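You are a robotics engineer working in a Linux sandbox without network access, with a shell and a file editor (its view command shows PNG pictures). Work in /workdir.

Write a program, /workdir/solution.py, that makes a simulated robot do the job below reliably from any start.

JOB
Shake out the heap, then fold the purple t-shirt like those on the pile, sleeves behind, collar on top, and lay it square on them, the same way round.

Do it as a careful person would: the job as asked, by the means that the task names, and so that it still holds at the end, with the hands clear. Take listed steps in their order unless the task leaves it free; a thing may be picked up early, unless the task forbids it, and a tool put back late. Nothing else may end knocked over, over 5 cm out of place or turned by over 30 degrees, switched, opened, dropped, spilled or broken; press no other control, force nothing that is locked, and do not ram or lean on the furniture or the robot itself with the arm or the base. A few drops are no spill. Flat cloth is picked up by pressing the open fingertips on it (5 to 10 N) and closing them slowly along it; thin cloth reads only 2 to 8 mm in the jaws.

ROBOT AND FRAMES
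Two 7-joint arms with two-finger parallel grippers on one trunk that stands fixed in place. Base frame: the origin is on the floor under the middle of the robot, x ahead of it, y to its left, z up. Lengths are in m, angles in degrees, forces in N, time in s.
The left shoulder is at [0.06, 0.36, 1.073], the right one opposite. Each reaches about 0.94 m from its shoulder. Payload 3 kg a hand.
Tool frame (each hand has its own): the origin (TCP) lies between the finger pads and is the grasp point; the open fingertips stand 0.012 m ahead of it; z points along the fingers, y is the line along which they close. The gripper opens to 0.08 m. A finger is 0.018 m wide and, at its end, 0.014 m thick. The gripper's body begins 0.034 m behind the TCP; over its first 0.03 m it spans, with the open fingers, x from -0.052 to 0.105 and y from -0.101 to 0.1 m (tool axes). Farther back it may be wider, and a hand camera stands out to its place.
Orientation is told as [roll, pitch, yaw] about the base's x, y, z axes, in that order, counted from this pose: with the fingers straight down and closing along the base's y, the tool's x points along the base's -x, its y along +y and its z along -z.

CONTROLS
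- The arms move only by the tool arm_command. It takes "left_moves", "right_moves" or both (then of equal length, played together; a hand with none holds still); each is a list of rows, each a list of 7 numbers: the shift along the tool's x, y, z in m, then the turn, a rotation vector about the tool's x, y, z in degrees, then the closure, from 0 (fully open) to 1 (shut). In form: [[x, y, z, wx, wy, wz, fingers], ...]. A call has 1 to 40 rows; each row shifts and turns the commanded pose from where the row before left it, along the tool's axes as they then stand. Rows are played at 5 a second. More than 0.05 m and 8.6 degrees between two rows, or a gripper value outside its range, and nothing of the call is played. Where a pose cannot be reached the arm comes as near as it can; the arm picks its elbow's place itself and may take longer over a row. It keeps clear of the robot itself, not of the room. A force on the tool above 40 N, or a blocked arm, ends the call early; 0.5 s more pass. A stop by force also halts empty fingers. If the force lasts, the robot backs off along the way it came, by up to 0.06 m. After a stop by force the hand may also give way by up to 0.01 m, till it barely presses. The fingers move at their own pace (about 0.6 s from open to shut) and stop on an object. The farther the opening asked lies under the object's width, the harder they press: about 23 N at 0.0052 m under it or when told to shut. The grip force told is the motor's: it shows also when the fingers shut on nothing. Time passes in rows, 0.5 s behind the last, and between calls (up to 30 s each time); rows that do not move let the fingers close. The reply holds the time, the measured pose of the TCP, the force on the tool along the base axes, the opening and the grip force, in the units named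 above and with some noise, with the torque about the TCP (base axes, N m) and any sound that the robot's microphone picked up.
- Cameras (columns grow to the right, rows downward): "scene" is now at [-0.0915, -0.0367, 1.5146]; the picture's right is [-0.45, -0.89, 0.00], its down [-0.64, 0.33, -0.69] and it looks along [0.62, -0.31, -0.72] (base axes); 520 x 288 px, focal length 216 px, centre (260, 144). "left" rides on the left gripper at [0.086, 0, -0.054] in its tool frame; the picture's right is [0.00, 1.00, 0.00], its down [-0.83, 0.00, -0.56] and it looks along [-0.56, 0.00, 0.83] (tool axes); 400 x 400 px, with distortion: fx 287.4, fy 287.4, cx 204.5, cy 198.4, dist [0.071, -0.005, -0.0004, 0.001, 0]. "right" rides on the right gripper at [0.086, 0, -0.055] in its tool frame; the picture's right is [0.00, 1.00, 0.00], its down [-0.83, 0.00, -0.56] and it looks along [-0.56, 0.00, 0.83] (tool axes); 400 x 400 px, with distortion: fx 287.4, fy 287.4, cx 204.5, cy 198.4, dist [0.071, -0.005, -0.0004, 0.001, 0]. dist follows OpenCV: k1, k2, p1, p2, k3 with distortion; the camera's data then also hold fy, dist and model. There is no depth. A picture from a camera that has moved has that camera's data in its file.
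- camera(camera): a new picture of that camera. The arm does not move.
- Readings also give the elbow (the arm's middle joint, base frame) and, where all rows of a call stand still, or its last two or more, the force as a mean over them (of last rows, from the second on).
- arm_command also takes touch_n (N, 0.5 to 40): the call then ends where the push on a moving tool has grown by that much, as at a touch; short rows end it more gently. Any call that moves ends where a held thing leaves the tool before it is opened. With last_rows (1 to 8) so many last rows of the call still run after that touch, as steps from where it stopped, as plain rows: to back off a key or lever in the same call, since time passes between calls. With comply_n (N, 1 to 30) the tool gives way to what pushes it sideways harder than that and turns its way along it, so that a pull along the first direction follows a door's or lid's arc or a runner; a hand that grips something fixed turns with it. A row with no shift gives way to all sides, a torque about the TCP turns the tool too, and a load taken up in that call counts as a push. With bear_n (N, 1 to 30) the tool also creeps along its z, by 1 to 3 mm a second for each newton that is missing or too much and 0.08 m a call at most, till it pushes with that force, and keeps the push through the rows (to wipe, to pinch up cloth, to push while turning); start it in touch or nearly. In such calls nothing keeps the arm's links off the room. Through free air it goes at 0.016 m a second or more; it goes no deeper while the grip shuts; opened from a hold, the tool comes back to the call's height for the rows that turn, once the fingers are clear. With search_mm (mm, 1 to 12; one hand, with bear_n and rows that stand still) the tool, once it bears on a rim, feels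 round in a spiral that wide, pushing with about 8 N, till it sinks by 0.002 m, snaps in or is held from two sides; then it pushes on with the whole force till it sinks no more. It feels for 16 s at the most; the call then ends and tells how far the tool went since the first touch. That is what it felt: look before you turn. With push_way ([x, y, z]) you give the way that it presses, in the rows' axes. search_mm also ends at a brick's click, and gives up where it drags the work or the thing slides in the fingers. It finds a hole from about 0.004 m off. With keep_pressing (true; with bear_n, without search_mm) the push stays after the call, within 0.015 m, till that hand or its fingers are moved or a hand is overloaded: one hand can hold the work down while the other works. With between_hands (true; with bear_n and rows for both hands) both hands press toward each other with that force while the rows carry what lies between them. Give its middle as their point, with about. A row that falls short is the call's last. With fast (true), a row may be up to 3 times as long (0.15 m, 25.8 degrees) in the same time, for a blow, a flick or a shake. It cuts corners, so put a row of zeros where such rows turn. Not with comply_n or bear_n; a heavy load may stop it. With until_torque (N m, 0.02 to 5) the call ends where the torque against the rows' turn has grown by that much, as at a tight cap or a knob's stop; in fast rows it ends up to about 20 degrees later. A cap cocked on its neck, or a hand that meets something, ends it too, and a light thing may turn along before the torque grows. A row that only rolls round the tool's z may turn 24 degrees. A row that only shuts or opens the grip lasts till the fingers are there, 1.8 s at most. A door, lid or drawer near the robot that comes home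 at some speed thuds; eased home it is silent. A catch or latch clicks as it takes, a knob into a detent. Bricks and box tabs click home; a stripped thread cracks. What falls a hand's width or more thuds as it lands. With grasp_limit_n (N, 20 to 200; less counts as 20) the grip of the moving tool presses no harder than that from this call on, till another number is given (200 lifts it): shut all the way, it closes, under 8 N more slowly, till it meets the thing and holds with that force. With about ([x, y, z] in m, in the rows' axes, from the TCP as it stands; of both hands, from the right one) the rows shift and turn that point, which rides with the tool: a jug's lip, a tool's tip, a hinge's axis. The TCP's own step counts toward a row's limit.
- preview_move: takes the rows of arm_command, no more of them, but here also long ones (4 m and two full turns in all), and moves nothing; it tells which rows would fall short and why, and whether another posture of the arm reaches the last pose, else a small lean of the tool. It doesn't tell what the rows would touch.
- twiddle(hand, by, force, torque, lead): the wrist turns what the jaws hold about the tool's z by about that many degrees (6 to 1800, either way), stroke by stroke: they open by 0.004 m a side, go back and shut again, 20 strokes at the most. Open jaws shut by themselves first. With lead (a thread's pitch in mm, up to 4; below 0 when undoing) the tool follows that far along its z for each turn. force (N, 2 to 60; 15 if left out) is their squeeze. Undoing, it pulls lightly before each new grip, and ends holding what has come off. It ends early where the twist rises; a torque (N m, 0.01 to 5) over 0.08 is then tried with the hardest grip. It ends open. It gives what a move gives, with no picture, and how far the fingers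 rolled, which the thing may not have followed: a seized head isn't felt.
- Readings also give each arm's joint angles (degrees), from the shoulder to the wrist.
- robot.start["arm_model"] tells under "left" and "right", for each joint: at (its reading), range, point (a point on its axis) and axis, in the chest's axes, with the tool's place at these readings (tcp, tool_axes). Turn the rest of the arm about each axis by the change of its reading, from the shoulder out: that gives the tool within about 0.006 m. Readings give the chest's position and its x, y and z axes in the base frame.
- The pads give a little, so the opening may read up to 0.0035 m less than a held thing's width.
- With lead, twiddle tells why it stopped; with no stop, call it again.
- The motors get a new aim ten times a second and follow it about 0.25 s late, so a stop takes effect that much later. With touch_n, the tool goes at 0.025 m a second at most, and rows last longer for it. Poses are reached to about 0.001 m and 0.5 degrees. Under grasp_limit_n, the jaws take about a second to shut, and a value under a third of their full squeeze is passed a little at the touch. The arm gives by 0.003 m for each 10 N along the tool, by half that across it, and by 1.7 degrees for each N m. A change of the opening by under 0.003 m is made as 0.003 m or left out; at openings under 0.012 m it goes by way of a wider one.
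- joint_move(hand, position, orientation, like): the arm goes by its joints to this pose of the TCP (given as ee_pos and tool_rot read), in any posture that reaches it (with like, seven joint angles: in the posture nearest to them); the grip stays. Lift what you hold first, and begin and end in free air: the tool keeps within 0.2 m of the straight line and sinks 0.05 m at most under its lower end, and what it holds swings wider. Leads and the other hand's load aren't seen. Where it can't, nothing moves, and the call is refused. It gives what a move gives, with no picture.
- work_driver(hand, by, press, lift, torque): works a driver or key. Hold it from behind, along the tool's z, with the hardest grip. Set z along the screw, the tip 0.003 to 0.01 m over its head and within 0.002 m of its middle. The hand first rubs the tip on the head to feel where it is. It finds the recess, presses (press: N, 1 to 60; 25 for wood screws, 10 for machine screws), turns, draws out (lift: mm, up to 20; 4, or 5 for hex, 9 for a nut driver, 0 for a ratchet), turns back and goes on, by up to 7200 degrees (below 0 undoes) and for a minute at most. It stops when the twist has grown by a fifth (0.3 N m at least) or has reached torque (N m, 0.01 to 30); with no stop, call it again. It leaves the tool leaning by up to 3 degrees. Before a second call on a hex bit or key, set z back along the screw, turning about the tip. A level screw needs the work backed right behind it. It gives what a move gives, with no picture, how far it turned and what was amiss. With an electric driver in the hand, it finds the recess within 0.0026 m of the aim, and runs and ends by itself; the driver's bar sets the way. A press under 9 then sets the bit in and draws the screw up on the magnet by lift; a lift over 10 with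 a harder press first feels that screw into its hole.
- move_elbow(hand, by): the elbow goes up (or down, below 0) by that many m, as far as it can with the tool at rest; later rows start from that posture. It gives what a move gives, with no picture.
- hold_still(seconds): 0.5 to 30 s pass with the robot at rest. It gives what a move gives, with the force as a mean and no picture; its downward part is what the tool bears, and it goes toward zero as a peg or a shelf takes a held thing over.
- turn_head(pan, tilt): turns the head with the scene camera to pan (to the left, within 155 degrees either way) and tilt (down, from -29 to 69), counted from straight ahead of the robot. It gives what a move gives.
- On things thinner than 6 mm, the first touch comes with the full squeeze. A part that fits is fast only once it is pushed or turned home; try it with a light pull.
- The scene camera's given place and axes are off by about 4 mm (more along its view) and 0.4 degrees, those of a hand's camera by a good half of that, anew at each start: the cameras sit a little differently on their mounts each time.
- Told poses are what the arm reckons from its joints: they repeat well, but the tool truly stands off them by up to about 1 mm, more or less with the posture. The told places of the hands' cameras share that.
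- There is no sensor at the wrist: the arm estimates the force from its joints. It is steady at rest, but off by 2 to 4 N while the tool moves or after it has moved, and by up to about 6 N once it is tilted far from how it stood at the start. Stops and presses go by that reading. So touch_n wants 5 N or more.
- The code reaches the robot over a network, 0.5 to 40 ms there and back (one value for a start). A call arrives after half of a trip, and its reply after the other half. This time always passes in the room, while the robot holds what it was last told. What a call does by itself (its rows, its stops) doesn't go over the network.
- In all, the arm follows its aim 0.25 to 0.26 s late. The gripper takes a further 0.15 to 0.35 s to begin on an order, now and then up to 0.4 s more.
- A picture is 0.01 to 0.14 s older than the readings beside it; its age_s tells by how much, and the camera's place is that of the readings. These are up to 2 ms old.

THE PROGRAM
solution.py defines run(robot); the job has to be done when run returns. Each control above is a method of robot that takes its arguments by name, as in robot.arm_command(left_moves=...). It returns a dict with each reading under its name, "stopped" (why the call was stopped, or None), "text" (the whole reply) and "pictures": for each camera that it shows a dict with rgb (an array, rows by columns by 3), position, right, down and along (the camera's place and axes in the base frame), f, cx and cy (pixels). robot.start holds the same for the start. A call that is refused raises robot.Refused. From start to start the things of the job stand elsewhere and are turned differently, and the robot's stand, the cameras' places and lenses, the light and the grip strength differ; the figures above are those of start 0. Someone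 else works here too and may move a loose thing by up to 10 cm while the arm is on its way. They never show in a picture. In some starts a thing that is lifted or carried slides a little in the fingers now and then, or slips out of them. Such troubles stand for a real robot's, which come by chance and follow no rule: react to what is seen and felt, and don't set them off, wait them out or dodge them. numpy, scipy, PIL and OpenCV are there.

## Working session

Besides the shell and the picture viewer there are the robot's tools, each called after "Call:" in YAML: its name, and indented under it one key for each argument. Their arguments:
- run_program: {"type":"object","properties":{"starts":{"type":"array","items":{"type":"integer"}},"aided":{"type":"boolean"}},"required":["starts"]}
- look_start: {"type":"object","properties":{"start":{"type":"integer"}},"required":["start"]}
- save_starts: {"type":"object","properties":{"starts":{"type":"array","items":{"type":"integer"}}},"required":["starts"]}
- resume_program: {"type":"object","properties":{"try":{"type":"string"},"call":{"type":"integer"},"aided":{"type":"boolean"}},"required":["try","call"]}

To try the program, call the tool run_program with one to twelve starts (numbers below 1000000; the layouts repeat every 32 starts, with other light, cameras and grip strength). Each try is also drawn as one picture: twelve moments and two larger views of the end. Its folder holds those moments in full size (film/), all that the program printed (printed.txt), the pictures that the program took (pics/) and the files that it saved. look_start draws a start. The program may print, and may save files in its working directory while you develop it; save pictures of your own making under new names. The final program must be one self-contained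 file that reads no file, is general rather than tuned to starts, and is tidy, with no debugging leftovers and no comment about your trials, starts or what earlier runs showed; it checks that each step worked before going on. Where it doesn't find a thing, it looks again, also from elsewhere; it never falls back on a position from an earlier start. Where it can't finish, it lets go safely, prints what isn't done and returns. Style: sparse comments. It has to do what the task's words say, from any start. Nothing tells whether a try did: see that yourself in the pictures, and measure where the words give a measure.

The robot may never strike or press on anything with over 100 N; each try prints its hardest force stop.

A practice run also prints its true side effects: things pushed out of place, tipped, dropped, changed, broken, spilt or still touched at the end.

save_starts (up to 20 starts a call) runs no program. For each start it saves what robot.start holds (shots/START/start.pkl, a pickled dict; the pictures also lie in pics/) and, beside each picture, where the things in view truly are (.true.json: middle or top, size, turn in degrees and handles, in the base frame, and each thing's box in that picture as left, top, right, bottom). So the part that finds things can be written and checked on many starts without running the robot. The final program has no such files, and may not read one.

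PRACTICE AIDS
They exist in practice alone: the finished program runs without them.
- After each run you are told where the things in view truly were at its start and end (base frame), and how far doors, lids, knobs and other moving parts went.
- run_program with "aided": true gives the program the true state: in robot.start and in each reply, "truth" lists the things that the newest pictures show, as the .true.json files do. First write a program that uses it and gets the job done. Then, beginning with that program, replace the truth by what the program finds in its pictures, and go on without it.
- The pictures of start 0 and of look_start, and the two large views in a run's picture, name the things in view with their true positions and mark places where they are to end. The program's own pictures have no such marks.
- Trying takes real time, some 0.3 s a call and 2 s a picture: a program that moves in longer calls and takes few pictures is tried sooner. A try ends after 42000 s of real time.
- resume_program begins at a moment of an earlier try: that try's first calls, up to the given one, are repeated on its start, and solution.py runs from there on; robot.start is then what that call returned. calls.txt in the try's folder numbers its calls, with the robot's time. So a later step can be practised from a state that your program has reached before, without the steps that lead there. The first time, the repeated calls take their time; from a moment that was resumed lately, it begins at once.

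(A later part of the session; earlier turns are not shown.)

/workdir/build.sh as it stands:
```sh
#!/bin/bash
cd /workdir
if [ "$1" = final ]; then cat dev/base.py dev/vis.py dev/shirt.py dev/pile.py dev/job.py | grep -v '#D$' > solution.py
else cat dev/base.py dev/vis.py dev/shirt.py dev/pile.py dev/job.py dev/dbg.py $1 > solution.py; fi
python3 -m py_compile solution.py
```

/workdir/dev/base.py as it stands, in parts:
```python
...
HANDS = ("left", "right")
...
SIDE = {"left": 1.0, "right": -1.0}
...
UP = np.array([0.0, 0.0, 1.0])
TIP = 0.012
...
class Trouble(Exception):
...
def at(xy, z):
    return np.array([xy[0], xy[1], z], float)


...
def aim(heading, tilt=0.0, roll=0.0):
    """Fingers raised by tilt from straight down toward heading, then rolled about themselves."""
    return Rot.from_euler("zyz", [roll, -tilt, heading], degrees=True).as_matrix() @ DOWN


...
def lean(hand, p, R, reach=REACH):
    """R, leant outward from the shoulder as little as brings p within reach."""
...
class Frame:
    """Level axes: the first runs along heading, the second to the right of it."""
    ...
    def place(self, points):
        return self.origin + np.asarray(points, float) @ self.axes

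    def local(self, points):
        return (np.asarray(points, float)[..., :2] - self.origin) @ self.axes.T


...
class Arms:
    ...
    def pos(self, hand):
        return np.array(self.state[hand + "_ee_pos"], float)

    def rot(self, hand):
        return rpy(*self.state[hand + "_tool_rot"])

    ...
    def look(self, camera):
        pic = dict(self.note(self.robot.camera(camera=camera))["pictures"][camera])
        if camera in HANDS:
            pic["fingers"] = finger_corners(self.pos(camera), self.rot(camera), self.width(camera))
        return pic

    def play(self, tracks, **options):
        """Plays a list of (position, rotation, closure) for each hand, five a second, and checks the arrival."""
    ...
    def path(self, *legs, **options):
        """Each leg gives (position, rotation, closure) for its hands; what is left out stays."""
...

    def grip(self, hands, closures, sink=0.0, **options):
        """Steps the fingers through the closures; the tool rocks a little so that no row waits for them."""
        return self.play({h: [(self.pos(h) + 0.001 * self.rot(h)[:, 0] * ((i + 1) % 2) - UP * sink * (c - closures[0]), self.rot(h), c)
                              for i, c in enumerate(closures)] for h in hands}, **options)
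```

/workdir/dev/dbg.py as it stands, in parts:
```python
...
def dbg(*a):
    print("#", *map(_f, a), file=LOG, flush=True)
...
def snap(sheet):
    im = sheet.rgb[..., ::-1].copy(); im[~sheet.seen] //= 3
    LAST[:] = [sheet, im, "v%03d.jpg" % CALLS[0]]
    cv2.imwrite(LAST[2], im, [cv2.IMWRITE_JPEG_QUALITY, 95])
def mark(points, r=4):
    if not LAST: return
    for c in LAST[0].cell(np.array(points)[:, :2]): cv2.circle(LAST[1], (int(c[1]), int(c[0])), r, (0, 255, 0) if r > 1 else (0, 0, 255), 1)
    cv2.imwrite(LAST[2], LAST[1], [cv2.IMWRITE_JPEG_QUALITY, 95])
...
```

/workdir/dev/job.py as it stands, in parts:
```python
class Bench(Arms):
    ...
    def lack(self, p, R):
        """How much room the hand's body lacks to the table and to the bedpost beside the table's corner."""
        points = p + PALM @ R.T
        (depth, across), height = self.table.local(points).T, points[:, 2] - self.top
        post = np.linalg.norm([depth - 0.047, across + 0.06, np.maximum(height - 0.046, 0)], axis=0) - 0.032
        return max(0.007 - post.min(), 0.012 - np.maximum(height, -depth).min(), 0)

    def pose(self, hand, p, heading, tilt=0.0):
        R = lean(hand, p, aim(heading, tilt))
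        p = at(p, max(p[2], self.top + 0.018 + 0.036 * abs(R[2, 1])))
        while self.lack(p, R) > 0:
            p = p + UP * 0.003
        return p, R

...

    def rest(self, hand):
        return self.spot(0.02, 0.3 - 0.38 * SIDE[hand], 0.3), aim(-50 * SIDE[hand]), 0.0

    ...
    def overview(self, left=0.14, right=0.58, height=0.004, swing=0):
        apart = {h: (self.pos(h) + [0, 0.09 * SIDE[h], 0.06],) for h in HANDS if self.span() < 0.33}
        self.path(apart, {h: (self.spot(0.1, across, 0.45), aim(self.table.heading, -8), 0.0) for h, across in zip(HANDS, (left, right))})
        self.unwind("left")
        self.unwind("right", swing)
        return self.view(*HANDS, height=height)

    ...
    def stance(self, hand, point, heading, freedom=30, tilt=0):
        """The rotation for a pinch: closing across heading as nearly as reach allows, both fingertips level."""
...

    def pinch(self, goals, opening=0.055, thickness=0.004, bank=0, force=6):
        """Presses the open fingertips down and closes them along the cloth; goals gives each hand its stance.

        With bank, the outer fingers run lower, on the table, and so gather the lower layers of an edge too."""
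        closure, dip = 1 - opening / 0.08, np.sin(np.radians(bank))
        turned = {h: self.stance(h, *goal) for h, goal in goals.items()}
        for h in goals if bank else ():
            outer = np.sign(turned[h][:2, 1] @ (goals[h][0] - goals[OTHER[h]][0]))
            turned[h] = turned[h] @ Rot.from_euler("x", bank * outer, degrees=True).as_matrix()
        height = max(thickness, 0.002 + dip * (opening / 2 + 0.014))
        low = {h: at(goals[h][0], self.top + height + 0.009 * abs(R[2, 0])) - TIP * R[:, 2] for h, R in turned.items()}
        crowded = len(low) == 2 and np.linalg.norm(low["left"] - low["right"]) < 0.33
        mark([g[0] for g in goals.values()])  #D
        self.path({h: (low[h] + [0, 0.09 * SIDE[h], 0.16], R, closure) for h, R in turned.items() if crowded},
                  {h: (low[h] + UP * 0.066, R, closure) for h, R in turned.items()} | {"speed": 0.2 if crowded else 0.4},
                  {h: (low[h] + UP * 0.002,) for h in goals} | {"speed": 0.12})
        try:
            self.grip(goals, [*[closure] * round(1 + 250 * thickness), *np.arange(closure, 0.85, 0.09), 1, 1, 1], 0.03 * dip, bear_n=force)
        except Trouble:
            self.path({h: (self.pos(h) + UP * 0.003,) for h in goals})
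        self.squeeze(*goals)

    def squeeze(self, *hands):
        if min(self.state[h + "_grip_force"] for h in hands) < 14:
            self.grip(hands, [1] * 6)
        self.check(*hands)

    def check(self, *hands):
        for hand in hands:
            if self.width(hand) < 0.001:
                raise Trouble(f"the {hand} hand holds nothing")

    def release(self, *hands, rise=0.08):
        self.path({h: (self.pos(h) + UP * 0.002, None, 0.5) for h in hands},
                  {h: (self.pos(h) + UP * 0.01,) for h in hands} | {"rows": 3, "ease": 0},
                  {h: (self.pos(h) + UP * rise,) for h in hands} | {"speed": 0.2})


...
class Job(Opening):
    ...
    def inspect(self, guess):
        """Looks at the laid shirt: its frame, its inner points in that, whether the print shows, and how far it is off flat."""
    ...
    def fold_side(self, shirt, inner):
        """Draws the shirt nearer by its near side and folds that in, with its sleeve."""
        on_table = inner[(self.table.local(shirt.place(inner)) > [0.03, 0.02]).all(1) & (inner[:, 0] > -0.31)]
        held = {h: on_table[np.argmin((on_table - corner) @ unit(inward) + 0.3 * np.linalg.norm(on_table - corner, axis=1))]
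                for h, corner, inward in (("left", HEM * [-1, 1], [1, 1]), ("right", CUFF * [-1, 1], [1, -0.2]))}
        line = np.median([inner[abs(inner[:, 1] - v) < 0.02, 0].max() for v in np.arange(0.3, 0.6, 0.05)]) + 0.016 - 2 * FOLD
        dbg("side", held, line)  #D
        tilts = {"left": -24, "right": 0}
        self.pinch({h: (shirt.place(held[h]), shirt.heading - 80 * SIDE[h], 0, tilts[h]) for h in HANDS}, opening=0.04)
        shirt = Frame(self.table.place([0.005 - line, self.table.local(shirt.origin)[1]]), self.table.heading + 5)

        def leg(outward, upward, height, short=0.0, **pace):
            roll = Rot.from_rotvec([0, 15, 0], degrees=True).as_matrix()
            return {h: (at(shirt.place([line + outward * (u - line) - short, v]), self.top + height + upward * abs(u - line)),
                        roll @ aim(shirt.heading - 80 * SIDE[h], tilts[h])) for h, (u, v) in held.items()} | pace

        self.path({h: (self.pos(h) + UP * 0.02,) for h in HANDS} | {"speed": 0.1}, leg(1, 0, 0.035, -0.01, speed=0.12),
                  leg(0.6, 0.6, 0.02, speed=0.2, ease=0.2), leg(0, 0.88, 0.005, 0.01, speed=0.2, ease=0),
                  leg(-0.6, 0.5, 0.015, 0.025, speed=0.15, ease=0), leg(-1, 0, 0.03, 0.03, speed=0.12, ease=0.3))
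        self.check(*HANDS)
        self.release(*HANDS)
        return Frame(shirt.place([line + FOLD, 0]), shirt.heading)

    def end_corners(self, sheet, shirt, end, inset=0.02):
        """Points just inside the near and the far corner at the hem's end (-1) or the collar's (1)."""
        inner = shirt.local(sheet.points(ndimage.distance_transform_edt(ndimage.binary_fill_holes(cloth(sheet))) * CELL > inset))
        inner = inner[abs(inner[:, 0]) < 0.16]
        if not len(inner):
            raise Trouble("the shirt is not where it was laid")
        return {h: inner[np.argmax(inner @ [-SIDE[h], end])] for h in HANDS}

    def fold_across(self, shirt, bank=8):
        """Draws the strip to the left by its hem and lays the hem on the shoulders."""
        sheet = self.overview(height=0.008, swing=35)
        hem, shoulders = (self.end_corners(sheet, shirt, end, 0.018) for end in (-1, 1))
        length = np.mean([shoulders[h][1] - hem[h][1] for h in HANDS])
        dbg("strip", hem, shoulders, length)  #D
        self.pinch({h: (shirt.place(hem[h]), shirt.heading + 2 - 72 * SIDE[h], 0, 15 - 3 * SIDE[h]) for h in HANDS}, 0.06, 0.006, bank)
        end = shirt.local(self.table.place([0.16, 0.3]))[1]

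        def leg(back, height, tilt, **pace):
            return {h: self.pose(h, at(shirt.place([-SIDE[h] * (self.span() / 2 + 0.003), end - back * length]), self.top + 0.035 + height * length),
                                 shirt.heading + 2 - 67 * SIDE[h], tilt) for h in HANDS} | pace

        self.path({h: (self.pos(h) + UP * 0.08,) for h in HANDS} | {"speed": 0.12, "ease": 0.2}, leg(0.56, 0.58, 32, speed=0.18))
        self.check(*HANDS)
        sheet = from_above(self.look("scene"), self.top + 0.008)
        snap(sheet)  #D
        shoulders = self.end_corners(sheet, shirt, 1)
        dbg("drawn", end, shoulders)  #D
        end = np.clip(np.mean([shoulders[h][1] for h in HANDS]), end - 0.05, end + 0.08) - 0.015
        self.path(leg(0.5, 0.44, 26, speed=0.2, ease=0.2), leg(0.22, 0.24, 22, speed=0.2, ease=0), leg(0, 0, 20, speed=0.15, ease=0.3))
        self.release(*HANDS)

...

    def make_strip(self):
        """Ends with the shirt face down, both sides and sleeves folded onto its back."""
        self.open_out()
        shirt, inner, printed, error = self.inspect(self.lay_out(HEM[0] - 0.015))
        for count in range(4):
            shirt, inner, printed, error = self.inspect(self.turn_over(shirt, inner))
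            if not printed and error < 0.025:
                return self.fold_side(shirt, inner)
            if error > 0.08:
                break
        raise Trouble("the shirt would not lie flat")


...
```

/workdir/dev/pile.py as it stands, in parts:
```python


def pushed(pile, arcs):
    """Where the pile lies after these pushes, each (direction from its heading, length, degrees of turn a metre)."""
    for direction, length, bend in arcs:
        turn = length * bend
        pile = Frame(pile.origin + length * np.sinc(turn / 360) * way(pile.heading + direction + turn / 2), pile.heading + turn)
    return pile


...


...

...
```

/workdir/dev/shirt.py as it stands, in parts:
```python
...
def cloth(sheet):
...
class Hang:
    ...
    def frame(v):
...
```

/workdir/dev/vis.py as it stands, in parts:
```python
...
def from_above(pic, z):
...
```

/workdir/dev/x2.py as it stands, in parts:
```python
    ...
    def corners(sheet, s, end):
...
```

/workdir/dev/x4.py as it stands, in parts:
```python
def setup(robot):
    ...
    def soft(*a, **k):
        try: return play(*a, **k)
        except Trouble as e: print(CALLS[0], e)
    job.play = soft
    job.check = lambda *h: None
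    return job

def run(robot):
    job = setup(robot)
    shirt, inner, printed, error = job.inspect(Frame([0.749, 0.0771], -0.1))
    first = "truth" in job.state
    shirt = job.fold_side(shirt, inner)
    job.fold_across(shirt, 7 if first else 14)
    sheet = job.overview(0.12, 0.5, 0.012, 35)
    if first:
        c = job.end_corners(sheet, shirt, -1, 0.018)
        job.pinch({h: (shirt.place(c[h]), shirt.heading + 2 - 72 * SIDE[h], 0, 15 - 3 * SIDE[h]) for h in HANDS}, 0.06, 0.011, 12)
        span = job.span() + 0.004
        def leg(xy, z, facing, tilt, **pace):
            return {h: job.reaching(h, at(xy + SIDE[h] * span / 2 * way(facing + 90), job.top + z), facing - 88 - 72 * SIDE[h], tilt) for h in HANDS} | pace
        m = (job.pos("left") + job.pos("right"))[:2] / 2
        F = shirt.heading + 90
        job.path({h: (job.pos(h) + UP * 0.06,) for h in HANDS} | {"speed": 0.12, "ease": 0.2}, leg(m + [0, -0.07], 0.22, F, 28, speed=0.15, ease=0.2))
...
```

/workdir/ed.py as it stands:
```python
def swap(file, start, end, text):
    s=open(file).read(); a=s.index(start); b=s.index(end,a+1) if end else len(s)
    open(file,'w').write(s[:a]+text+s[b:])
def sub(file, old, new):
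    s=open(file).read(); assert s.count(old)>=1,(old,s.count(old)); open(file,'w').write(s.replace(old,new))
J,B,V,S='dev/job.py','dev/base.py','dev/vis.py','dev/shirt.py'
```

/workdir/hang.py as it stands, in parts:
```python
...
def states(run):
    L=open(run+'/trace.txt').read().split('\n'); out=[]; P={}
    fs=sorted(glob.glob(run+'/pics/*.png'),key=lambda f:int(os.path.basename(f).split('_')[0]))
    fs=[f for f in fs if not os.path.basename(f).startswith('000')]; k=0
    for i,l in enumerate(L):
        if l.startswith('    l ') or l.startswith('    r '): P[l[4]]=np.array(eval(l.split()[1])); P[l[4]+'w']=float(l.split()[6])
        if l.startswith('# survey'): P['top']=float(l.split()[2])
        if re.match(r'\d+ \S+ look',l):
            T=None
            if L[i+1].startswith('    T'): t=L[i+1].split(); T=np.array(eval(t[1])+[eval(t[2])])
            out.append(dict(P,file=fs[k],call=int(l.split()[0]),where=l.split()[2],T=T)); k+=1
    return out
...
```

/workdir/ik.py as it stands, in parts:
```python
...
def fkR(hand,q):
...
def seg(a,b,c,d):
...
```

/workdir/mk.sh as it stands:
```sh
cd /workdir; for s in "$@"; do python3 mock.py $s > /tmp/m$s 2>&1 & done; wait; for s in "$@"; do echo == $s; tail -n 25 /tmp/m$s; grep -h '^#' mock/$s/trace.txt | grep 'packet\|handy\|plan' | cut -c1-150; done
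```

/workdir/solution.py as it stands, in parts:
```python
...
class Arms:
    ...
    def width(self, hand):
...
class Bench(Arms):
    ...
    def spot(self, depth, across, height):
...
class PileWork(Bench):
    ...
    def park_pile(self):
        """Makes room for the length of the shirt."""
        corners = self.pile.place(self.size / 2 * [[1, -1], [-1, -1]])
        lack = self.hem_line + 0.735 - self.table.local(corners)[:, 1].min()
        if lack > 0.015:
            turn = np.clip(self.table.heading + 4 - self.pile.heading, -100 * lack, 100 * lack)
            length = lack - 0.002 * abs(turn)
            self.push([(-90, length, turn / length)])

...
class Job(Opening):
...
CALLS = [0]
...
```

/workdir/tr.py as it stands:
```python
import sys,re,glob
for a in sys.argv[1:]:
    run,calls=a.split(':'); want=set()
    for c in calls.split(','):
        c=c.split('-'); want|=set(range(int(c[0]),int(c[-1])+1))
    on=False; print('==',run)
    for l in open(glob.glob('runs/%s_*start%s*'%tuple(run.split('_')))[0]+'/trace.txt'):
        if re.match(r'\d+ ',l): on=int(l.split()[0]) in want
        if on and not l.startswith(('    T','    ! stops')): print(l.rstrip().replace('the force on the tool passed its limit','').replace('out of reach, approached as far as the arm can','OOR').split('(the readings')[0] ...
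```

View /workdir/pics/m.png

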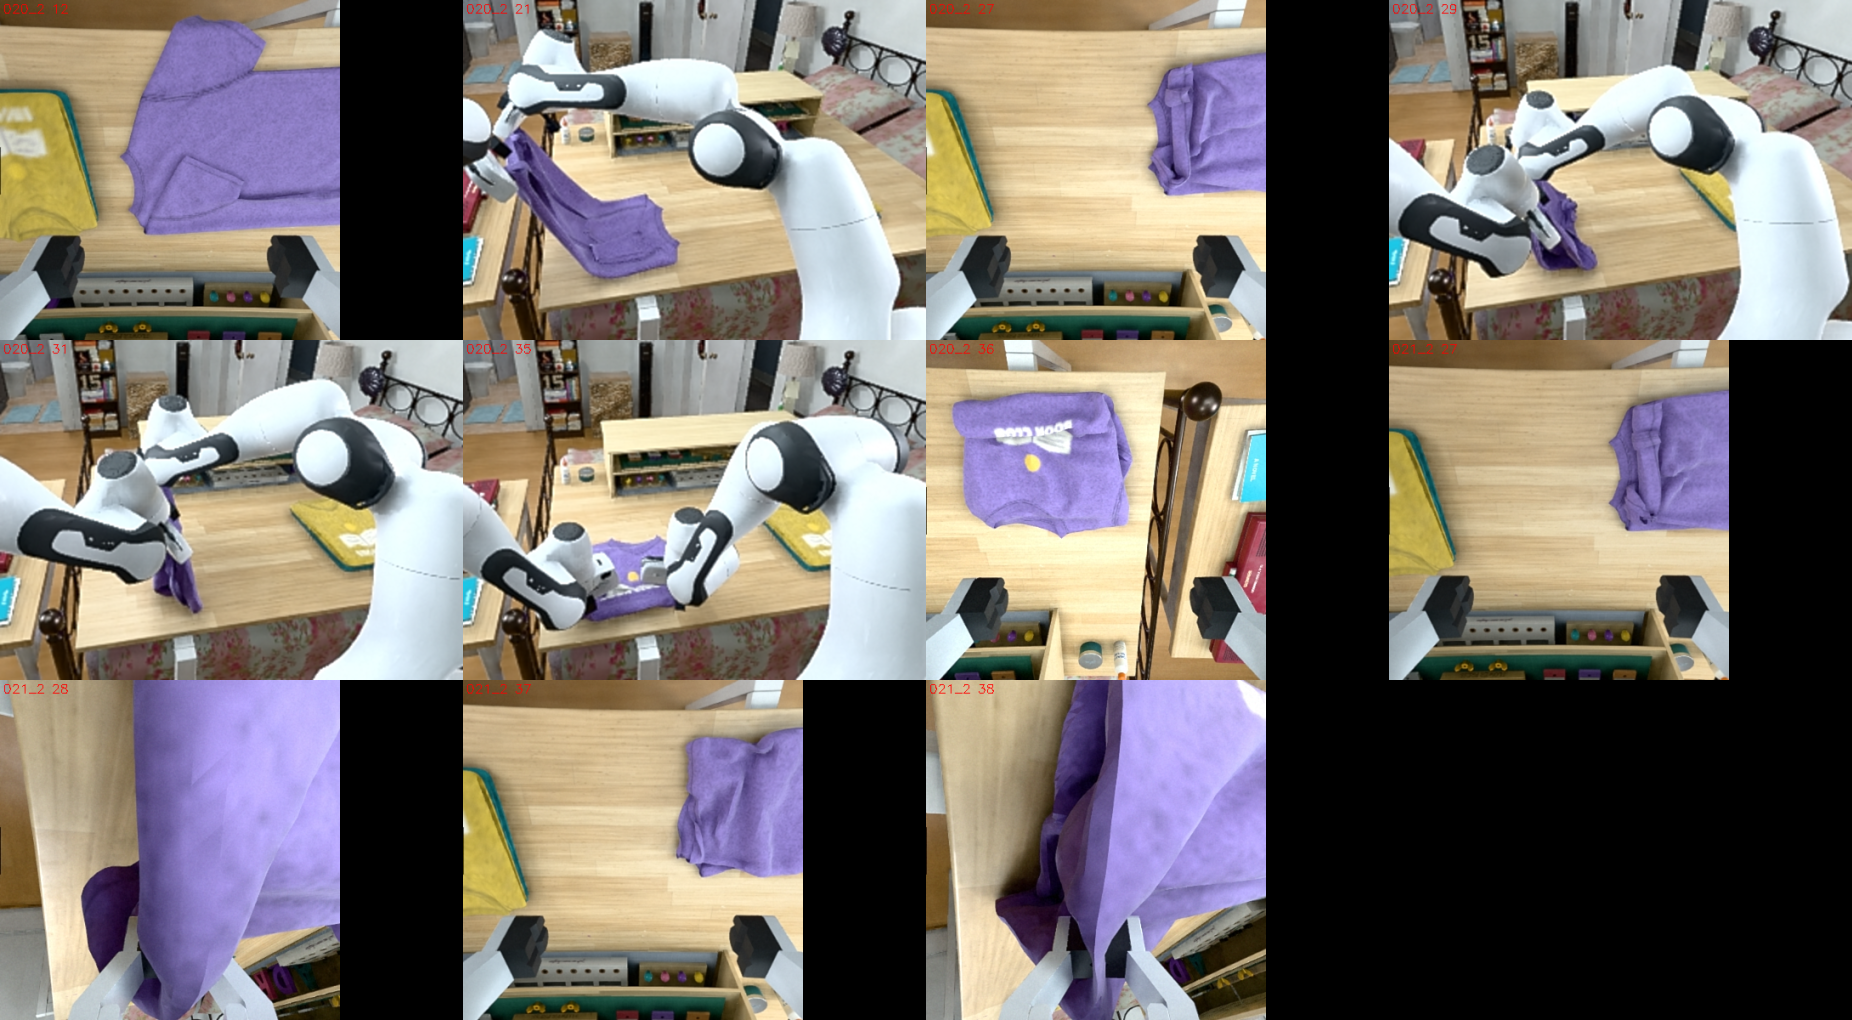

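View /workdir/pics/m1.png

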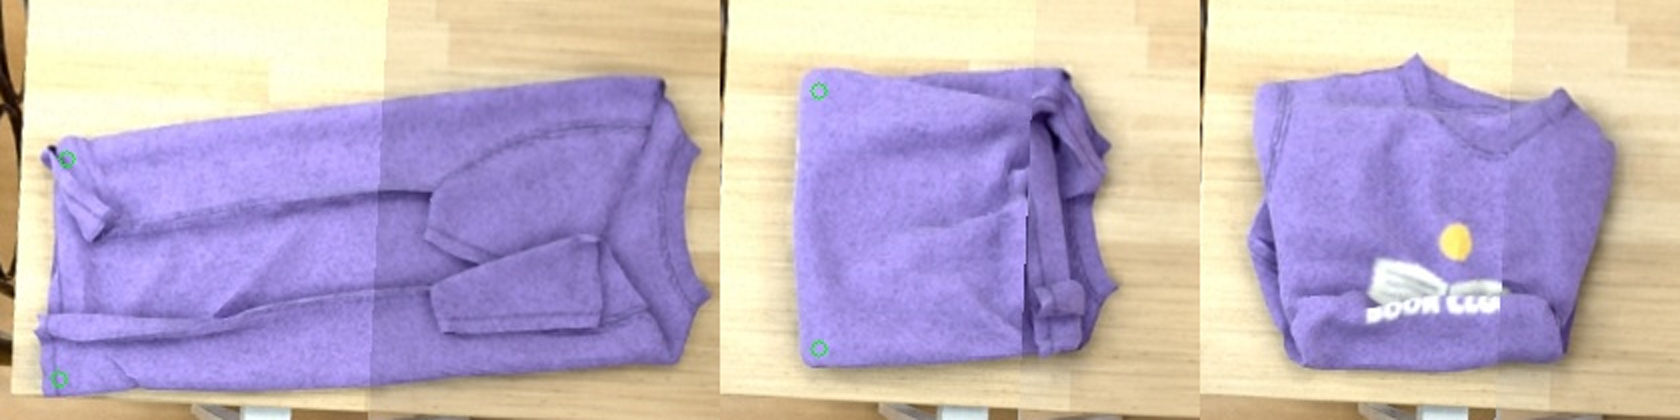

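```bash
cd /workdir && cat ik.py | head -70; sed -i "s/startswith('000')\]; k=0/startswith('000')]; k=0; fs=fs[len(fs)-sum(bool(re.match(r'\\\\d+ \\\\S+ look',l)) for l in L):]/" hang.py; grep -n "k=0" hang.py; grep -h '# survey' runs/01[28]_start*/trace.txt | cut -c1-120
```

```text
from swiv import *
def fkR(hand,q):
    m=AM[hand]; P=np.array(m['point']+[m['tcp']],float); A=np.array(m['axis'],float); T=np.array(m['tool_axes'],float)
    for i in range(7):
        R=cv2.Rodrigues(A[i]*np.radians(q[i]-m['at'][i]))[0]; P[i+1:]=(P[i+1:]-P[i])@R.T+P[i]; A[i+1:]=A[i+1:]@R.T; T=T@R.T
    return P+[0,0,1.073],T.T
def ik(hand,p,R,q0=None,sw=0):
    q0=q0 if q0 is not None else np.array([-azimuth(hand,p)*SIDE[hand],40,0,100,0,40,0.])
    def f(q):
        P,T=fkR(hand,q); a=unit(P[4]-P[0]); e=P[3]-P[0]; s=unit(np.cross(UP,a))
        return np.r_[P[7]-p,0.2*(T-R).ravel(),0.03*(np.arctan2(e@s,e@np.cross(a,s))-np.radians(sw))]
    r=optimize.least_squares(f,q0,x_scale=50); return r.x,np.linalg.norm(r.fun)
def seg(a,b,c,d):
    s=np.linspace(0,1,30)[:,None];return np.linalg.norm((a+s*(b-a))[:,None]-(c+s*(d-c))[None],axis=-1).min()
def gap(l,r,sw=0):
    (ql,el),(qr,er)=ik('left',*l),ik('right',*r,sw=sw); L,R=fkR('left',ql)[0],fkR('right',qr)[0]
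    L[7]=l[0]-0.07*l[1][:,2]; R[7]=r[0]-0.07*r[1][:,2]
    L=np.vstack([L,L[7]+0.08*l[1][:,0]]); R=np.vstack([R,R[7]+0.08*r[1][:,0]])
    g=min((round(float(seg(L[i],L[i+1],R[j],R[j+1])),3),i,j) for i in range(1,8) for j in range(1,8))
    return g,ql.round().astype(int).tolist(),qr.round().astype(int).tolist(),round(el+er,3)
if __name__=='__main__':
  HAND=np.array([(x,y,z) for z in (-0.034,-0.07) for x,side in ((-0.052,0.025),(-0.032,0.101),(0.032,0.101),(0.07,0.025),(0.105,0.025)) for y in np.linspace(-side,side,9)])
  def room(T,p,R,top=0.745):
    pts=p+HAND@R.T; d,a=T.local(pts).T; h=pts[:,2]-top
    return np.max([h,-d,-a],0).min().round(3),(np.linalg.norm([d-0.047,a+0.06,np.maximum(h-0.046,0)],axis=0)-0.032).min().round(3)
  for T in (Frame([0.4486,0.1457],2.2),Frame([0.4698,0.0994],-4.8)):
    for across,height in ((0.055,0),(0.055,0.44),(0.2,0.25),(0.35,0.02)):
      for lh,lt,rh in ((-55,6,30),(3,36,3),(15,36,3),(15,45,20)):
        Rl=aim(T.heading+lh,lt); pl=at(T.place([0.03,across]),0.749+height)-TIP*Rl[:,2]
        pr=at(T.place([0.265,across]),0.757+height); Rr=lean('right',pr,aim(T.heading+rh,0))
        print(across,height,lh,lt,rh,room(T,pl,Rl),*gap((pl,Rl),(pr,Rr)))
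6:    fs=[f for f in fs if not os.path.basename(f).startswith('000')]; k=0; fs=fs[len(fs)-sum(bool(re.match(r'\d+ \S+ look',l)) for l in L):]
# survey 0.744 Frame([0.4698,0.0994],-4.8) Frame([0.7098,-0.7917],-3.8) [0.3472,0.2784]
# survey 0.7437 Frame([0.4589,0.1521],-1.8) Frame([0.7068,-0.5567],1.4) [0.3433,0.2732]
# survey 0.7487 Frame([0.4569,0.1022],-2.5) Frame([0.6746,-0.6748],9.7) [0.3449,0.2737]
# survey 0.7419 Frame([0.4486,0.1457],2.2) Frame([0.7371,-0.5731],3.8) [0.342,0.2715]
# survey 0.7512 Frame([0.4486,0.1426],-2.5) Frame([0.7403,-0.6444],-2.4) [0.3456,0.2743]
# survey 0.753 Frame([0.4267,0.1429],2.2) Frame([0.7795,-0.6369],13.9) [0.344,0.2755]
# survey 0.7441 Frame([0.47,0.1014],-4.8) Frame([0.7096,-0.7913],-4.1) [0.3471,0.2786]
# survey 0.7445 Frame([0.4589,0.1521],-1.8) Frame([0.7072,-0.5558],1.0) [0.3435,0.2727]
# survey 0.7546 Frame([0.4505,0.1232],-5.0) Frame([0.6732,-0.7301],-5.8) [0.341,0.2709]
# survey 0.7419 Frame([0.4486,0.1457],2.2) Frame([0.7369,-0.5732],3.8) [0.342,0.2718]
# survey 0.7392 Frame([0.4332,0.1255],-3.0) Frame([0.7038,-0.6885],-3.9) [0.3469,0.2748]
# survey 0.7353 Frame([0.4187,0.1623],2.8) Frame([0.779,-0.657],0.0) [0.35,0.278]
```

```bash
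cd /workdir && cat > gaps.py <<'EOF'
from ik import *
import re
def chain(h,q):
    P,T=fkR(h,q); p=P[7].copy(); P[7]=p-0.07*T[:,2]; return np.vstack([P,P[7]+0.08*T[:,0]]),p,T
def gapq(ql,qr):
    L,R=chain('left',ql)[0],chain('right',qr)[0]
    return min((round(float(seg(L[i],L[i+1],R[j],R[j+1])),3),i,j) for i in range(1,7) for j in range(1,7))
if __name__=='__main__':
  out=[]
  for f in sorted(glob.glob('runs/0[12]*/trace.txt')):
    L=open(f).read().split('\n')
    for i,l in enumerate(L):
        if l.startswith('    l ') and ' q ' in l:
            pl,pr=np.array(eval(l.split()[1])),np.array(eval(L[i+1].split()[1]))
            if np.linalg.norm(pl-pr)>0.34: continue
            g=gapq(eval(l.split(' q ')[1]),eval(L[i+1].split(' q ')[1])); b='meet' in L[i+2] and 'short by' in L[i+2]
            out.append((g,b,f[5:15],L[i-1].split()[0],pl.round(2).tolist(),l.split()[2],pr.round(2).tolist(),L[i+1].split()[2]))
  out.sort()
  for o in [o for o in out if o[1]][:14]+[o for o in out if not o[1]][4:16]: print(*o)
EOF
python3 gaps.py
```

```text
(0.168, 5, 3) True 014_start4 78 [0.52, -0.13, 0.86] [0,-18,-13] [0.74, -0.14, 0.87] [-0,6,27]
(0.169, 5, 3) True 014_start4 76 [0.51, -0.13, 0.87] [0,-18,-13] [0.75, -0.14, 0.85] [-0,6,27]
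(0.169, 5, 5) True 012_start2 117 [0.54, 0.01, 0.96] [0,3,-1] [0.67, -0.1, 0.92] [0,2,-1]
(0.17, 5, 3) True 013_start4 30 [0.47, 0.17, 1.14] [-1,-6,-24] [0.71, 0.18, 1.14] [2,-26,35]
(0.174, 5, 5) True 013_start4 28 [0.47, 0.17, 1.11] [-1,-6,-24] [0.71, 0.18, 1.1] [2,-26,35]
(0.18, 5, 3) True 019_start2 21 [0.49, -0.25, 0.8] [0,-12,-44] [0.7, -0.24, 0.83] [-0,-12,59]
(0.184, 5, 3) True 016_start4 21 [0.48, 0.09, 0.84] [0,-6,-51] [0.71, 0.11, 0.83] [-0,-12,35]
(0.185, 5, 3) True 014_start0 46 [0.49, 0.04, 0.84] [0,0,-63] [0.73, 0.03, 0.83] [-0,-12,47]
(0.188, 5, 5) True 014_start4 46 [0.48, 0.09, 0.84] [0,0,-56] [0.71, 0.11, 0.83] [-0,-12,54]
(0.194, 5, 5) True 013_start0 31 [0.49, -0.19, 0.89] [-0,-4,-29] [0.67, -0.27, 0.94] [1,-3,20]
(0.195, 5, 3) True 016_start0 59 [0.3, -0.5, 1.11] [0,-46,-76] [0.43, -0.69, 1.09] [0,6,-36]
(0.197, 5, 5) True 013_start4 50 [0.48, 0.06, 0.91] [-0,-5,-25] [0.72, 0.07, 0.92] [-0,-14,35]
(0.199, 5, 3) True 020_start2 28 [0.5, -0.13, 1.03] [10,-26,-70] [0.76, -0.14, 1.05] [-24,-14,79]
(0.213, 5, 3) True 013_start9 51 [0.49, -0.03, 1.05] [-1,-2,-30] [0.72, -0.06, 1.08] [-0,-4,30]
(0.109, 6, 6) False 021_start2 49 [0.53, -0.04, 0.82] [4,-21,-77] [0.57, -0.07, 0.82] [5,-21,85]
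(0.158, 3, 3) False 014_start2 76 [0.49, -0.21, 0.76] [0,-18,-18] [0.73, -0.2, 0.77] [-0,6,22]
(0.159, 3, 3) False 014_start2 75 [0.49, -0.21, 0.78] [0,-18,-18] [0.73, -0.2, 0.78] [-0,6,22]
(0.162, 5, 3) False 014_start2 77 [0.49, -0.1, 0.97] [-0,-30,-28] [0.72, -0.09, 0.97] [0,6,32]
(0.162, 5, 3) False 016_start0 61 [0.3, -0.5, 1.19] [1,-46,-76] [0.43, -0.69, 1.17] [-0,6,-36]
(0.163, 5, 3) False 019_start2 19 [0.49, -0.25, 0.79] [0,-12,-44] [0.7, -0.23, 0.78] [-0,-12,59]
(0.172, 3, 3) False 011_start9 71 [0.47, -0.23, 0.98] [0,12,-55] [0.78, -0.35, 1.03] [0,-10,57]
(0.174, 5, 3) False 014_start4 77 [0.52, -0.13, 0.84] [0,-18,-13] [0.74, -0.15, 0.83] [-0,6,27]
(0.174, 5, 3) False 016_start7 27 [0.48, -0.16, 0.85] [0,-12,-29] [0.72, -0.12, 0.85] [0,-12,45]
(0.174, 5, 5) False 013_start4 26 [0.47, 0.17, 1.12] [-1,-6,-24] [0.71, 0.19, 1.12] [2,-29,34]
(0.175, 5, 3) False 018_start0 118 [0.49, -0.24, 0.78] [-0,-12,-46] [0.71, -0.24, 0.78] [-0,-12,56]
(0.176, 3, 3) False 011_start4 70 [0.5, -0.23, 0.98] [0,9,-54] [0.81, -0.34, 1.06] [-0,-10,63]
```

```bash
cd /workdir && cat > /tmp/e.py <<'EOF'
from ed import *
swap(J,"    def pinch(self","    def squeeze",'''    def pinch(self, goals, opening=0.055, thickness=0.004):
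        """Presses the open fingertips down and closes them along the cloth; goals gives each hand its stance."""
        closure = 1 - opening / 0.08
        turned = {h: self.stance(h, *goal) for h, goal in goals.items()}
        low = {h: at(goals[h][0], self.top + thickness + 0.009 * abs(R[2, 0])) - TIP * R[:, 2] for h, R in turned.items()}
        span = np.linalg.norm(low["left"] - low["right"]) if len(low) == 2 else 1
        mark([g[0] for g in goals.values()])  #D
        if span < 0.215:
            raise Trouble("the cloth is too narrow for both hands")
        self.path({h: (low[h] + [0, 0.09 * SIDE[h], 0.16], R, closure) for h, R in turned.items() if span < 0.33},
                  {h: (low[h] + UP * 0.066, R, closure) for h, R in turned.items()} | {"speed": 0.2 if span < 0.33 else 0.4},
                  {h: (low[h] + UP * 0.002,) for h in goals} | {"speed": 0.12})
        try:
            self.grip(goals, [*[closure] * round(1 + 250 * thickness), *np.arange(closure, 0.85, 0.09), 1, 1, 1], bear_n=6)
        except Trouble:
            self.path({h: (self.pos(h) + UP * 0.003,) for h in goals})
        self.squeeze(*goals)

''')
swap(B,"    def grip(self",None,'''    def grip(self, hands, closures, **options):
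        """Steps the fingers through the closures; the tool rocks a little so that no row waits for them."""
        return self.play({h: [(self.pos(h) + 0.001 * self.rot(h)[:, 0] * ((i + 1) % 2), self.rot(h), c)
                              for i, c in enumerate(closures)] for h in hands}, **options)
''')
swap(J,"    def pose(self","    def rest",'''    def pose(self, hand, p, heading, tilt=0.0, floor=0.0):
        R = lean(hand, p, aim(heading, tilt))
        p = at(p, max(p[2], self.top + floor + 0.018 + 0.036 * abs(R[2, 1])))
        while self.lack(p - UP * floor, R) > 0:
            p = p + UP * 0.003
        return p, R

''')
sub(J,"self.table.place([0.005 - line, self.table.local(shirt.origin)[1]]), self.table.heading + 5)","self.table.place([0.025 - line, self.table.local(shirt.origin)[1]]), self.table.heading)")
swap(J,"    def fold_across","    def make_strip",'''    def take_end(self, corners, heading, thickness):
        self.pinch({h: (corners[h], heading - 72 * SIDE[h], 0, 15 - 3 * SIDE[h]) for h in HANDS}, 0.04, thickness)
        return {h: (self.pos(h) + UP * 0.03,) for h in HANDS} | {"speed": 0.1, "ease": 0.2}

    def abreast(self, frame, span, along, height, tilt=26, floor=0.0, **pace):
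        """Both hands on a line across the strip, the left one at its near edge."""
        return {h: self.pose(h, at(frame.place([-SIDE[h] * span / 2, along]), self.top + height), frame.heading - 70 * SIDE[h], tilt, floor)
                for h in HANDS} | {"speed": 0.16, "ease": 0.2} | pace

    def collar_end(self, shirt):
        sheet = from_above(self.look("scene"), self.top + 0.006)
        snap(sheet)  #D
        points = shirt.local(sheet.points(cloth(sheet)))
        return np.percentile(points[abs(points[:, 0]) < 0.1, 1], 99.8)

    def fold_across(self, shirt):
        """Draws the strip to the left by its hem and lays the hem on the shoulders."""
        sheet = self.overview(height=0.008, swing=35)
        hem, shoulders = (self.end_corners(sheet, shirt, end, 0.013) for end in (-1, 1))
        dbg("strip", hem, shoulders)  #D
        lift = self.take_end({h: shirt.place(hem[h]) for h in HANDS}, shirt.heading, 0.006)
        span = self.span() + 0.034
        strip = Frame(shirt.place([0, shirt.local(self.table.place([0.16, 0.04]))[1]]), shirt.heading)
        self.path(lift, self.abreast(strip, span, -0.01, 0.14), self.abreast(strip, span, -0.11, 0.39, 32, ease=0.5))
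        self.check(*HANDS)
        collar = np.clip(self.collar_end(strip), 0.29, 0.45)
        dbg("drawn", collar)  #D
        self.path(*[self.abreast(strip, span, collar - back, height, 24) for back, height in ((0.37, 0.3), (0.2, 0.17), (0.075, 0.035))])
        self.release(*HANDS)
        return strip

    def double_back(self, strip, skew=-18):
        """Begins to roll the packet over: draws it left by its fold and lays that on the collar's end."""
        sheet = self.overview(0.12, 0.5, 0.012, 35)
        fold = self.end_corners(sheet, strip, -1, 0.014)
        dbg("packet", fold, self.end_corners(sheet, strip, 1, 0.014))  #D
        lift = self.take_end({h: strip.place(fold[h]) for h in HANDS}, strip.heading, 0.011)
        span = self.span()
        self.path(lift, self.abreast(strip, span, -0.03, 0.12), self.abreast(strip, span, -0.085, 0.19, 30, ease=0.5))
        self.check(*HANDS)
        collar = np.clip(self.collar_end(strip), 0.1, 0.2)
        dbg("drawn", collar)  #D
        ahead = Frame(strip.place([0, collar]), strip.heading + skew)
        self.path(self.abreast(Frame(strip.origin, strip.heading + skew / 2), span, collar - 0.12, 0.14), self.abreast(ahead, span, -0.005, 0.045, 22))
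        self.release(*HANDS)
        return ahead

    def roll_on(self, ahead, rise=0.04):
        sheet = self.overview(0.1, 0.48, 0.015, 35)
        fold = self.end_corners(sheet, ahead, 1, 0.014)
        dbg("doubled", fold)  #D
        lift = self.take_end({h: ahead.place(fold[h]) for h in HANDS}, ahead.heading, 0.018)
        span = self.span()
        self.path(lift, self.abreast(ahead, span, 0.04, 0.07 + rise), self.abreast(ahead, span, 0.2, 0.11 + rise))
        self.look("scene")  #D
        self.path(self.abreast(ahead, span, 0.3, 0.08 + rise, 22, rise + 0.01), self.abreast(ahead, span, 0.35, 0.03 + rise, 18, rise + 0.01, ease=0.6))
        self.release(*HANDS)

''')
EOF
python3 - < /tmp/e.py && python3 - <<'EOF'
from ed import *
swap('dev/x4.py',"def run(",None,'''def run(robot):
    job = setup(robot)
    shirt, inner, printed, error = job.inspect(Frame([0.749, 0.0771], -0.1))
    shirt = job.fold_side(shirt, inner)
    ahead = job.double_back(job.fold_across(shirt))
    job.roll_on(ahead, 0.0)
    job.overview(0.1, 0.48, 0.012)
''')
EOF
./build.sh dev/x4.py; FLAT=0.749,0.06,-1,0.4569,0.1022,-2.5,0.7487 bash mk.sh 0; grep '^#' mock/0/trace.txt; grep -A2 'roll_on' mock/0/trace.txt | tail -8 | cut -c1-100
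```

```text
== 0
end 67.00000000000041 Frame([0.7,-0.83],3.0) ((0.709, -0.791), -4) [-0.2673,-0.7038] [0.0225,-0.3965]
# packet {left:[-0.1392,-0.0248],right:[0.1264,-0.0384]} {left:[-0.1317,0.2391],right:[0.1321,0.2296]}
# flat Frame([0.749,0.0771],-0.1) Frame([0.742,0.0603],-1.3) [0.0021,0.0098,0.0234] [0.1443,0.1448,0.143,0.1435,0.1441,0.1504] 0
# side {left:[-0.2156,0.0173],right:[-0.2674,0.5427]} -0.1322
# strip {left:[-0.132,0.0135],right:[0.1339,0.0059]} {left:[-0.1242,0.6037],right:[0.146,0.6039]}
# drawn 0.29
# packet {left:[-0.1392,-0.0248],right:[0.1264,-0.0384]} {left:[-0.1317,0.2391],right:[0.1321,0.2296]}
# drawn 0.103
# doubled {left:[-0.139,0.0095],right:[0.1117,-0.0052]}
    r [0.6608,-0.2789,0.8587] [-0,-26,50] F [0,0,0] w 0.006 0 e [0,0,1.4] q [0,0,0,0,0,0,0]
39 61.1 look<roll_on ['scene']
40 63.0 soft<roll_on 06:46:59 
    l [0.3736,-0.3317,0.7787] [0,-18,-91] F [0,0,0] w 0.006 0 e [0,0,1.4] q [0,0,0,0,0,0,0]
    r [0.6082,-0.4194,0.7787] [-0,-18,50] F [0,0,0] w 0.006 0 e [0,0,1.4] q [0,0,0,0,0,0,0]
41 64.7 soft<release<roll_on 06:47:00 
    l [0.3736,-0.3317,0.8587] [0,-18,-91] F [0,0,0] w 0.04 0 e [0,0,1.4] q [0,0,0,0,0,0,0]
    r [0.6082,-0.4194,0.8587] [-0,-18,50] F [0,0,0] w 0.04 0 e [0,0,1.4] q [0,0,0,0,0,0,0]
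```

```bash
cd /workdir && sed -i 's/job.double_back(job.fold_across(shirt))/job.double_back(job.fold_across(shirt), -6)/' dev/x4.py && ./build.sh dev/x4.py
```

```text
(no output)
```

Call:
resume_program:
  try: "012_start2"
  call: 108
  aided: true

```text
start 2: the program ran to its end; ended at 268 s after 44 calls; force stops 0; side effects: tee pile was pushed out of place; picture: runs/022_start2/film.png
truly, at the start (base frame, m): purple t-shirt middle [0.673, -0.313, 0.793], its own corners (two of the hem, then the upper outer ends) [[0.789, -0.321, 0.751], [0.729, -0.298, 0.751], [0.678, -0.182, 0.76], [0.727, -0.258, 0.751]], the middle of its top edge [0.602, -0.284, 0.773], 13% lying open; folded yellow t-shirt middle [0.682, -0.672, 0.779], turned -81.0 degrees; folded teal t-shirt middle [0.686, -0.673, 0.759], turned -84.0 degrees
truly, at the end (base frame, m): purple t-shirt middle [0.593, -0.277, 0.757], its own corners (two of the hem, then the upper outer ends) [[0.537, 0.08, 0.776], [0.65, -0.006, 0.776], [0.541, -0.463, 0.755], [0.521, -0.488, 0.763]], the middle of its top edge [0.589, -0.576, 0.752], 52% lying open
truly, parts that move: high A sharp key turns from 0 (shut) to 5 (open) degrees: -0 at the start, -0 to -0 on the way, -0 at the end; high G sharp key turns from 0 (shut) to 5 (open) degrees: -0 at the start, -0 to -0 on the way, -0 at the end; high F sharp key turns from 0 (shut) to 5 (open) degrees: -0 at the start, -0 to -0 on the way, -0 at the end; top C key turns from 0 (shut) to 5 (open) degrees: -0 at the start, -0 to -0 on the way, -0 at the end; high B key turns from 0 (shut) to 5 (open) degrees: -0 at the start, -0 to -0 on the way, -0 at the end; high F key turns from 0 (shut) to 5 (open) degrees: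 -0 at the start, -0 to -0 on the way, -0 at the end; high E key turns from 0 (shut) to 5 (open) degrees: -0 at the start, -0 to -0 on the way, -0 at the end
14 the left hand fell short
25 the left hand fell short
35 the left hand fell short
```

```bash
cd /workdir; python3 tr.py 022_2:11-17,25,35 020_2:11,14| cut -c1-190; python3 story.py 5 022_2:0:20
```

```text
== 022_2
11 204.3 unwind<overview<fold_across 06:50:26
    l [0.5522,-0.0413,1.199] [0,8,-2] F [3.6,0.7,-0.1] w 0.0799 0.1 e [0.21,0.26,1.34] q [30,20,11,72,1,95,37]
    r [0.5311,-0.4819,1.199] [0,8,-2] F [1.1,0.3,1.1] w 0.0799 0.1 e [0.1,-0.35,1.4] q [-44,-10,28,108,3,88,-15]
12 204.3 look<view<overview ['left']
13 204.3 look<view<overview ['right']
# strip {left:[-0.1323,0.0037],right:[0.0924,0.0159]} {left:[-0.1276,0.6161],right:[0.1324,0.6108]}
14 208.2 soft<pinch<take_end 06:50:31
    l [0.4874,0.1111,0.888] [-0,24,-74] F [2.5,1.3,1.9] w 0.0394 0.1 e [0.21,0.28,1.35] q [24,17,11,124,-21,60,-26]
    r [0.7101,-0.0055,0.8823] [-0,-18,70] F [0.9,-1.2,2.8] w 0.0398 0.1 e [0.38,-0.41,1.14] q [-24,74,72,87,-68,56,-13]
    ! left hand OOR: row 9 (row 9: the arm would meet the other arm; short by 0.008 m and 0.0 degrees)
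15 210.5 soft<grip<pinch 06:50:32
    l [0.4862,0.1145,0.8818] [-0,24,-74] F [2.5,0.1,1.3] w 0.0 22.0 e [0.21,0.28,1.35] q [24,17,11,125,-21,59,-26]
    r [0.7098,-0.0051,0.8765] [-0,-18,70] F [1.1,-2.2,1.4] w 0.0 24.8 e [0.38,-0.41,1.14] q [-23,74,71,87,-68,56,-13]
16 214.1 soft<fold_across 06:50:35
    l [0.4784,0.1704,1.139] [0,-32,-73] F [1.8,1,-1.4] w 0.0 21.4 e [-0.02,0.3,1.38] q [-14,-30,27,140,49,60,-85]
    r [0.7668,0.1578,1.139] [-10,-44,74] F [-0.1,-0.9,-0.7] w 0.0 24.7 e [0.36,-0.28,1.16] q [0,71,81,54,-64,49,-18]
17 214.1 look<collar_end<fold_across ['scene']
# drawn 0.45
25 232.2 soft<pinch<take_end 06:51:00
    l [0.4891,0.0892,0.8707] [0,24,-74] F [2.2,0.4,0] w 0.0401 0.1 e [0.21,0.25,1.34] q [33,20,4,121,-18,59,-25]
    r [0.707,0.0226,0.8525] [-0,-18,69] F [-0.4,-0.6,1.1] w 0.0394 0.1 e [0.38,-0.38,1.13] q [-17,72,65,84,-64,51,-13]
    ! left hand OOR: row 9 (row 9: the arm would meet the other arm; short by 0.022 m and 0.0 degrees)
35 252.4 soft<pinch<take_end 06:51:17
    l [0.4619,-0.4775,0.9124] [15,-51,-90] F [0,0.8,-0.3] w 0.0401 0.1 e [0.21,0.07,1.03] q [58,83,20,29,-15,16,-20]
    r [0.7065,-0.6017,0.8933] [-0,-18,63] F [1.3,0.6,0.9] w 0.0401 0.1 e [0.29,-0.47,1.28] q [-29,36,6,94,19,50,-100]
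    ! left hand OOR: row 9 (row 9: the arm is stretched; short by 0.025 m and 0.0 degrees)
== 020_2
11 204.4 unwind<overview<fold_across 06:17:42
    l [0.5515,-0.0421,1.199] [-0,8,-2] F [2.6,0.9,-0.7] w 0.0799 0.1 e [0.21,0.26,1.34] q [29,20,11,72,1,95,38]
    r [0.5305,-0.4813,1.199] [-0,8,-2] F [1.3,0.8,1.6] w 0.0799 0.1 e [0.1,-0.34,1.4] q [-44,-10,28,108,2,88,-15]
14 207.9 soft<pinch<fold_across 06:17:51
    l [0.4715,0.0544,0.7718] [7,-12,-67] F [2.8,1.4,1.8] w 0.0609 0.1 e [0.24,0.23,1.31] q [35,28,0,140,-8,-3,-24]
    r [0.6916,0.0405,0.7716] [7,-18,76] F [0.5,-0.7,2.8] w 0.0595 0.1 e [0.37,-0.29,1.16] q [5,63,33,79,-16,39,-46]
```

```bash
cd /workdir && python3 - <<'EOF'
from ed import *
sub(J,"self.table.place([0.025 - line, self.table.local(shirt.origin)[1]]), self.table.heading)","self.table.place([0.015 - line, 0.075]), self.table.heading)")
sub(J,"self.table.place([0.16, 0.04]))[1]]), shirt.heading)","self.table.place([0.16, 0.075]))[1]]), shirt.heading)")
sub(J,"self.abreast(strip, span, -0.03, 0.12), self.abreast(strip, span, -0.085, 0.19, 30, ease=0.5))","self.abreast(strip, span, -0.03, 0.12), self.abreast(strip, span, -0.115, 0.19, 30, ease=0.5))")
sub(J,"np.clip(self.collar_end(strip), 0.1, 0.2)","np.clip(self.collar_end(strip), 0.06, 0.18)")
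sub(J,"self.hem_line + 0.735 -","0.79 -")
sub('dev/x4.py',"except Trouble as e: print(CALLS[0], e)","except Trouble as e:\n            print(CALLS[0], e)\n            if job.width('left') > 0.02: raise")
EOF
./build.sh dev/x4.py; python3 - <<'EOF'
exec(open('/workdir/solution.py').read().split('import sys, time')[0])
j=Job.__new__(Job); j.top=0.7487; j.table=Frame([0.4569,0.1022],-2.5)
for d in (0.02,0.04,0.07):
  print(d,[(a,[round(j.lack(j.spot(d,a,TIP),aim(-2.5+h,12)),3) for h in (-72,-55)]) for a in (0.06,0.07,0.08,0.09)])
EOF
```

```text
0.02 [(0.06, [np.float64(0.001), 0]), (0.07, [0, 0]), (0.08, [0, 0]), (0.09, [0, 0])]
0.04 [(0.06, [np.float64(0.02), 0]), (0.07, [np.float64(0.014), 0]), (0.08, [np.float64(0.006), 0]), (0.09, [0, 0])]
0.07 [(0.06, [np.float64(0.027), np.float64(0.014)]), (0.07, [np.float64(0.018), np.float64(0.007)]), (0.08, [np.float64(0.008), 0]), (0.09, [0, 0])]
```

```bash
cd /workdir && python3 - <<'EOF'
from ed import *
sub(J,"heading - 72 * SIDE[h], 0, 15","heading + 6 - 64 * SIDE[h], 0, 15")
sub(J,"frame.heading - 70 * SIDE[h], tilt, floor","frame.heading + 5 - 65 * SIDE[h], tilt, floor")
EOF
./build.sh dev/x4.py
```

```text
(no output)
```

Call:
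resume_program:
  try: "012_start2"
  call: 108
  aided: true

```text
start 2: the program ran to its end; ended at 272 s after 45 calls; force stops 0; side effects: tee pile was pushed out of place; picture: runs/023_start2/film.png
truly, at the start (base frame, m): purple t-shirt middle [0.673, -0.313, 0.793], its own corners (two of the hem, then the upper outer ends) [[0.789, -0.321, 0.751], [0.729, -0.298, 0.751], [0.678, -0.182, 0.76], [0.727, -0.258, 0.751]], the middle of its top edge [0.602, -0.284, 0.773], 13% lying open; folded yellow t-shirt middle [0.682, -0.672, 0.779], turned -81.0 degrees; folded teal t-shirt middle [0.686, -0.673, 0.759], turned -84.0 degrees
truly, at the end (base frame, m): purple t-shirt middle [0.561, -0.272, 0.766], its own corners (two of the hem, then the upper outer ends) [[0.478, -0.194, 0.751], [0.639, -0.14, 0.769], [0.53, -0.204, 0.779], [0.507, -0.19, 0.762]], the middle of its top edge [0.599, -0.116, 0.752], 28% lying open
truly, parts that move: high A sharp key turns from 0 (shut) to 5 (open) degrees: -0 at the start, -0 to -0 on the way, -0 at the end; top C key turns from 0 (shut) to 5 (open) degrees: -0 at the start, -0 to -0 on the way, -0 at the end; high B key turns from 0 (shut) to 5 (open) degrees: -0 at the start, -0 to -0 on the way, -0 at the end; middle G sharp key turns from 0 (shut) to 5 (open) degrees: -0 at the start, -0 to -0 on the way, -0 at the end
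```

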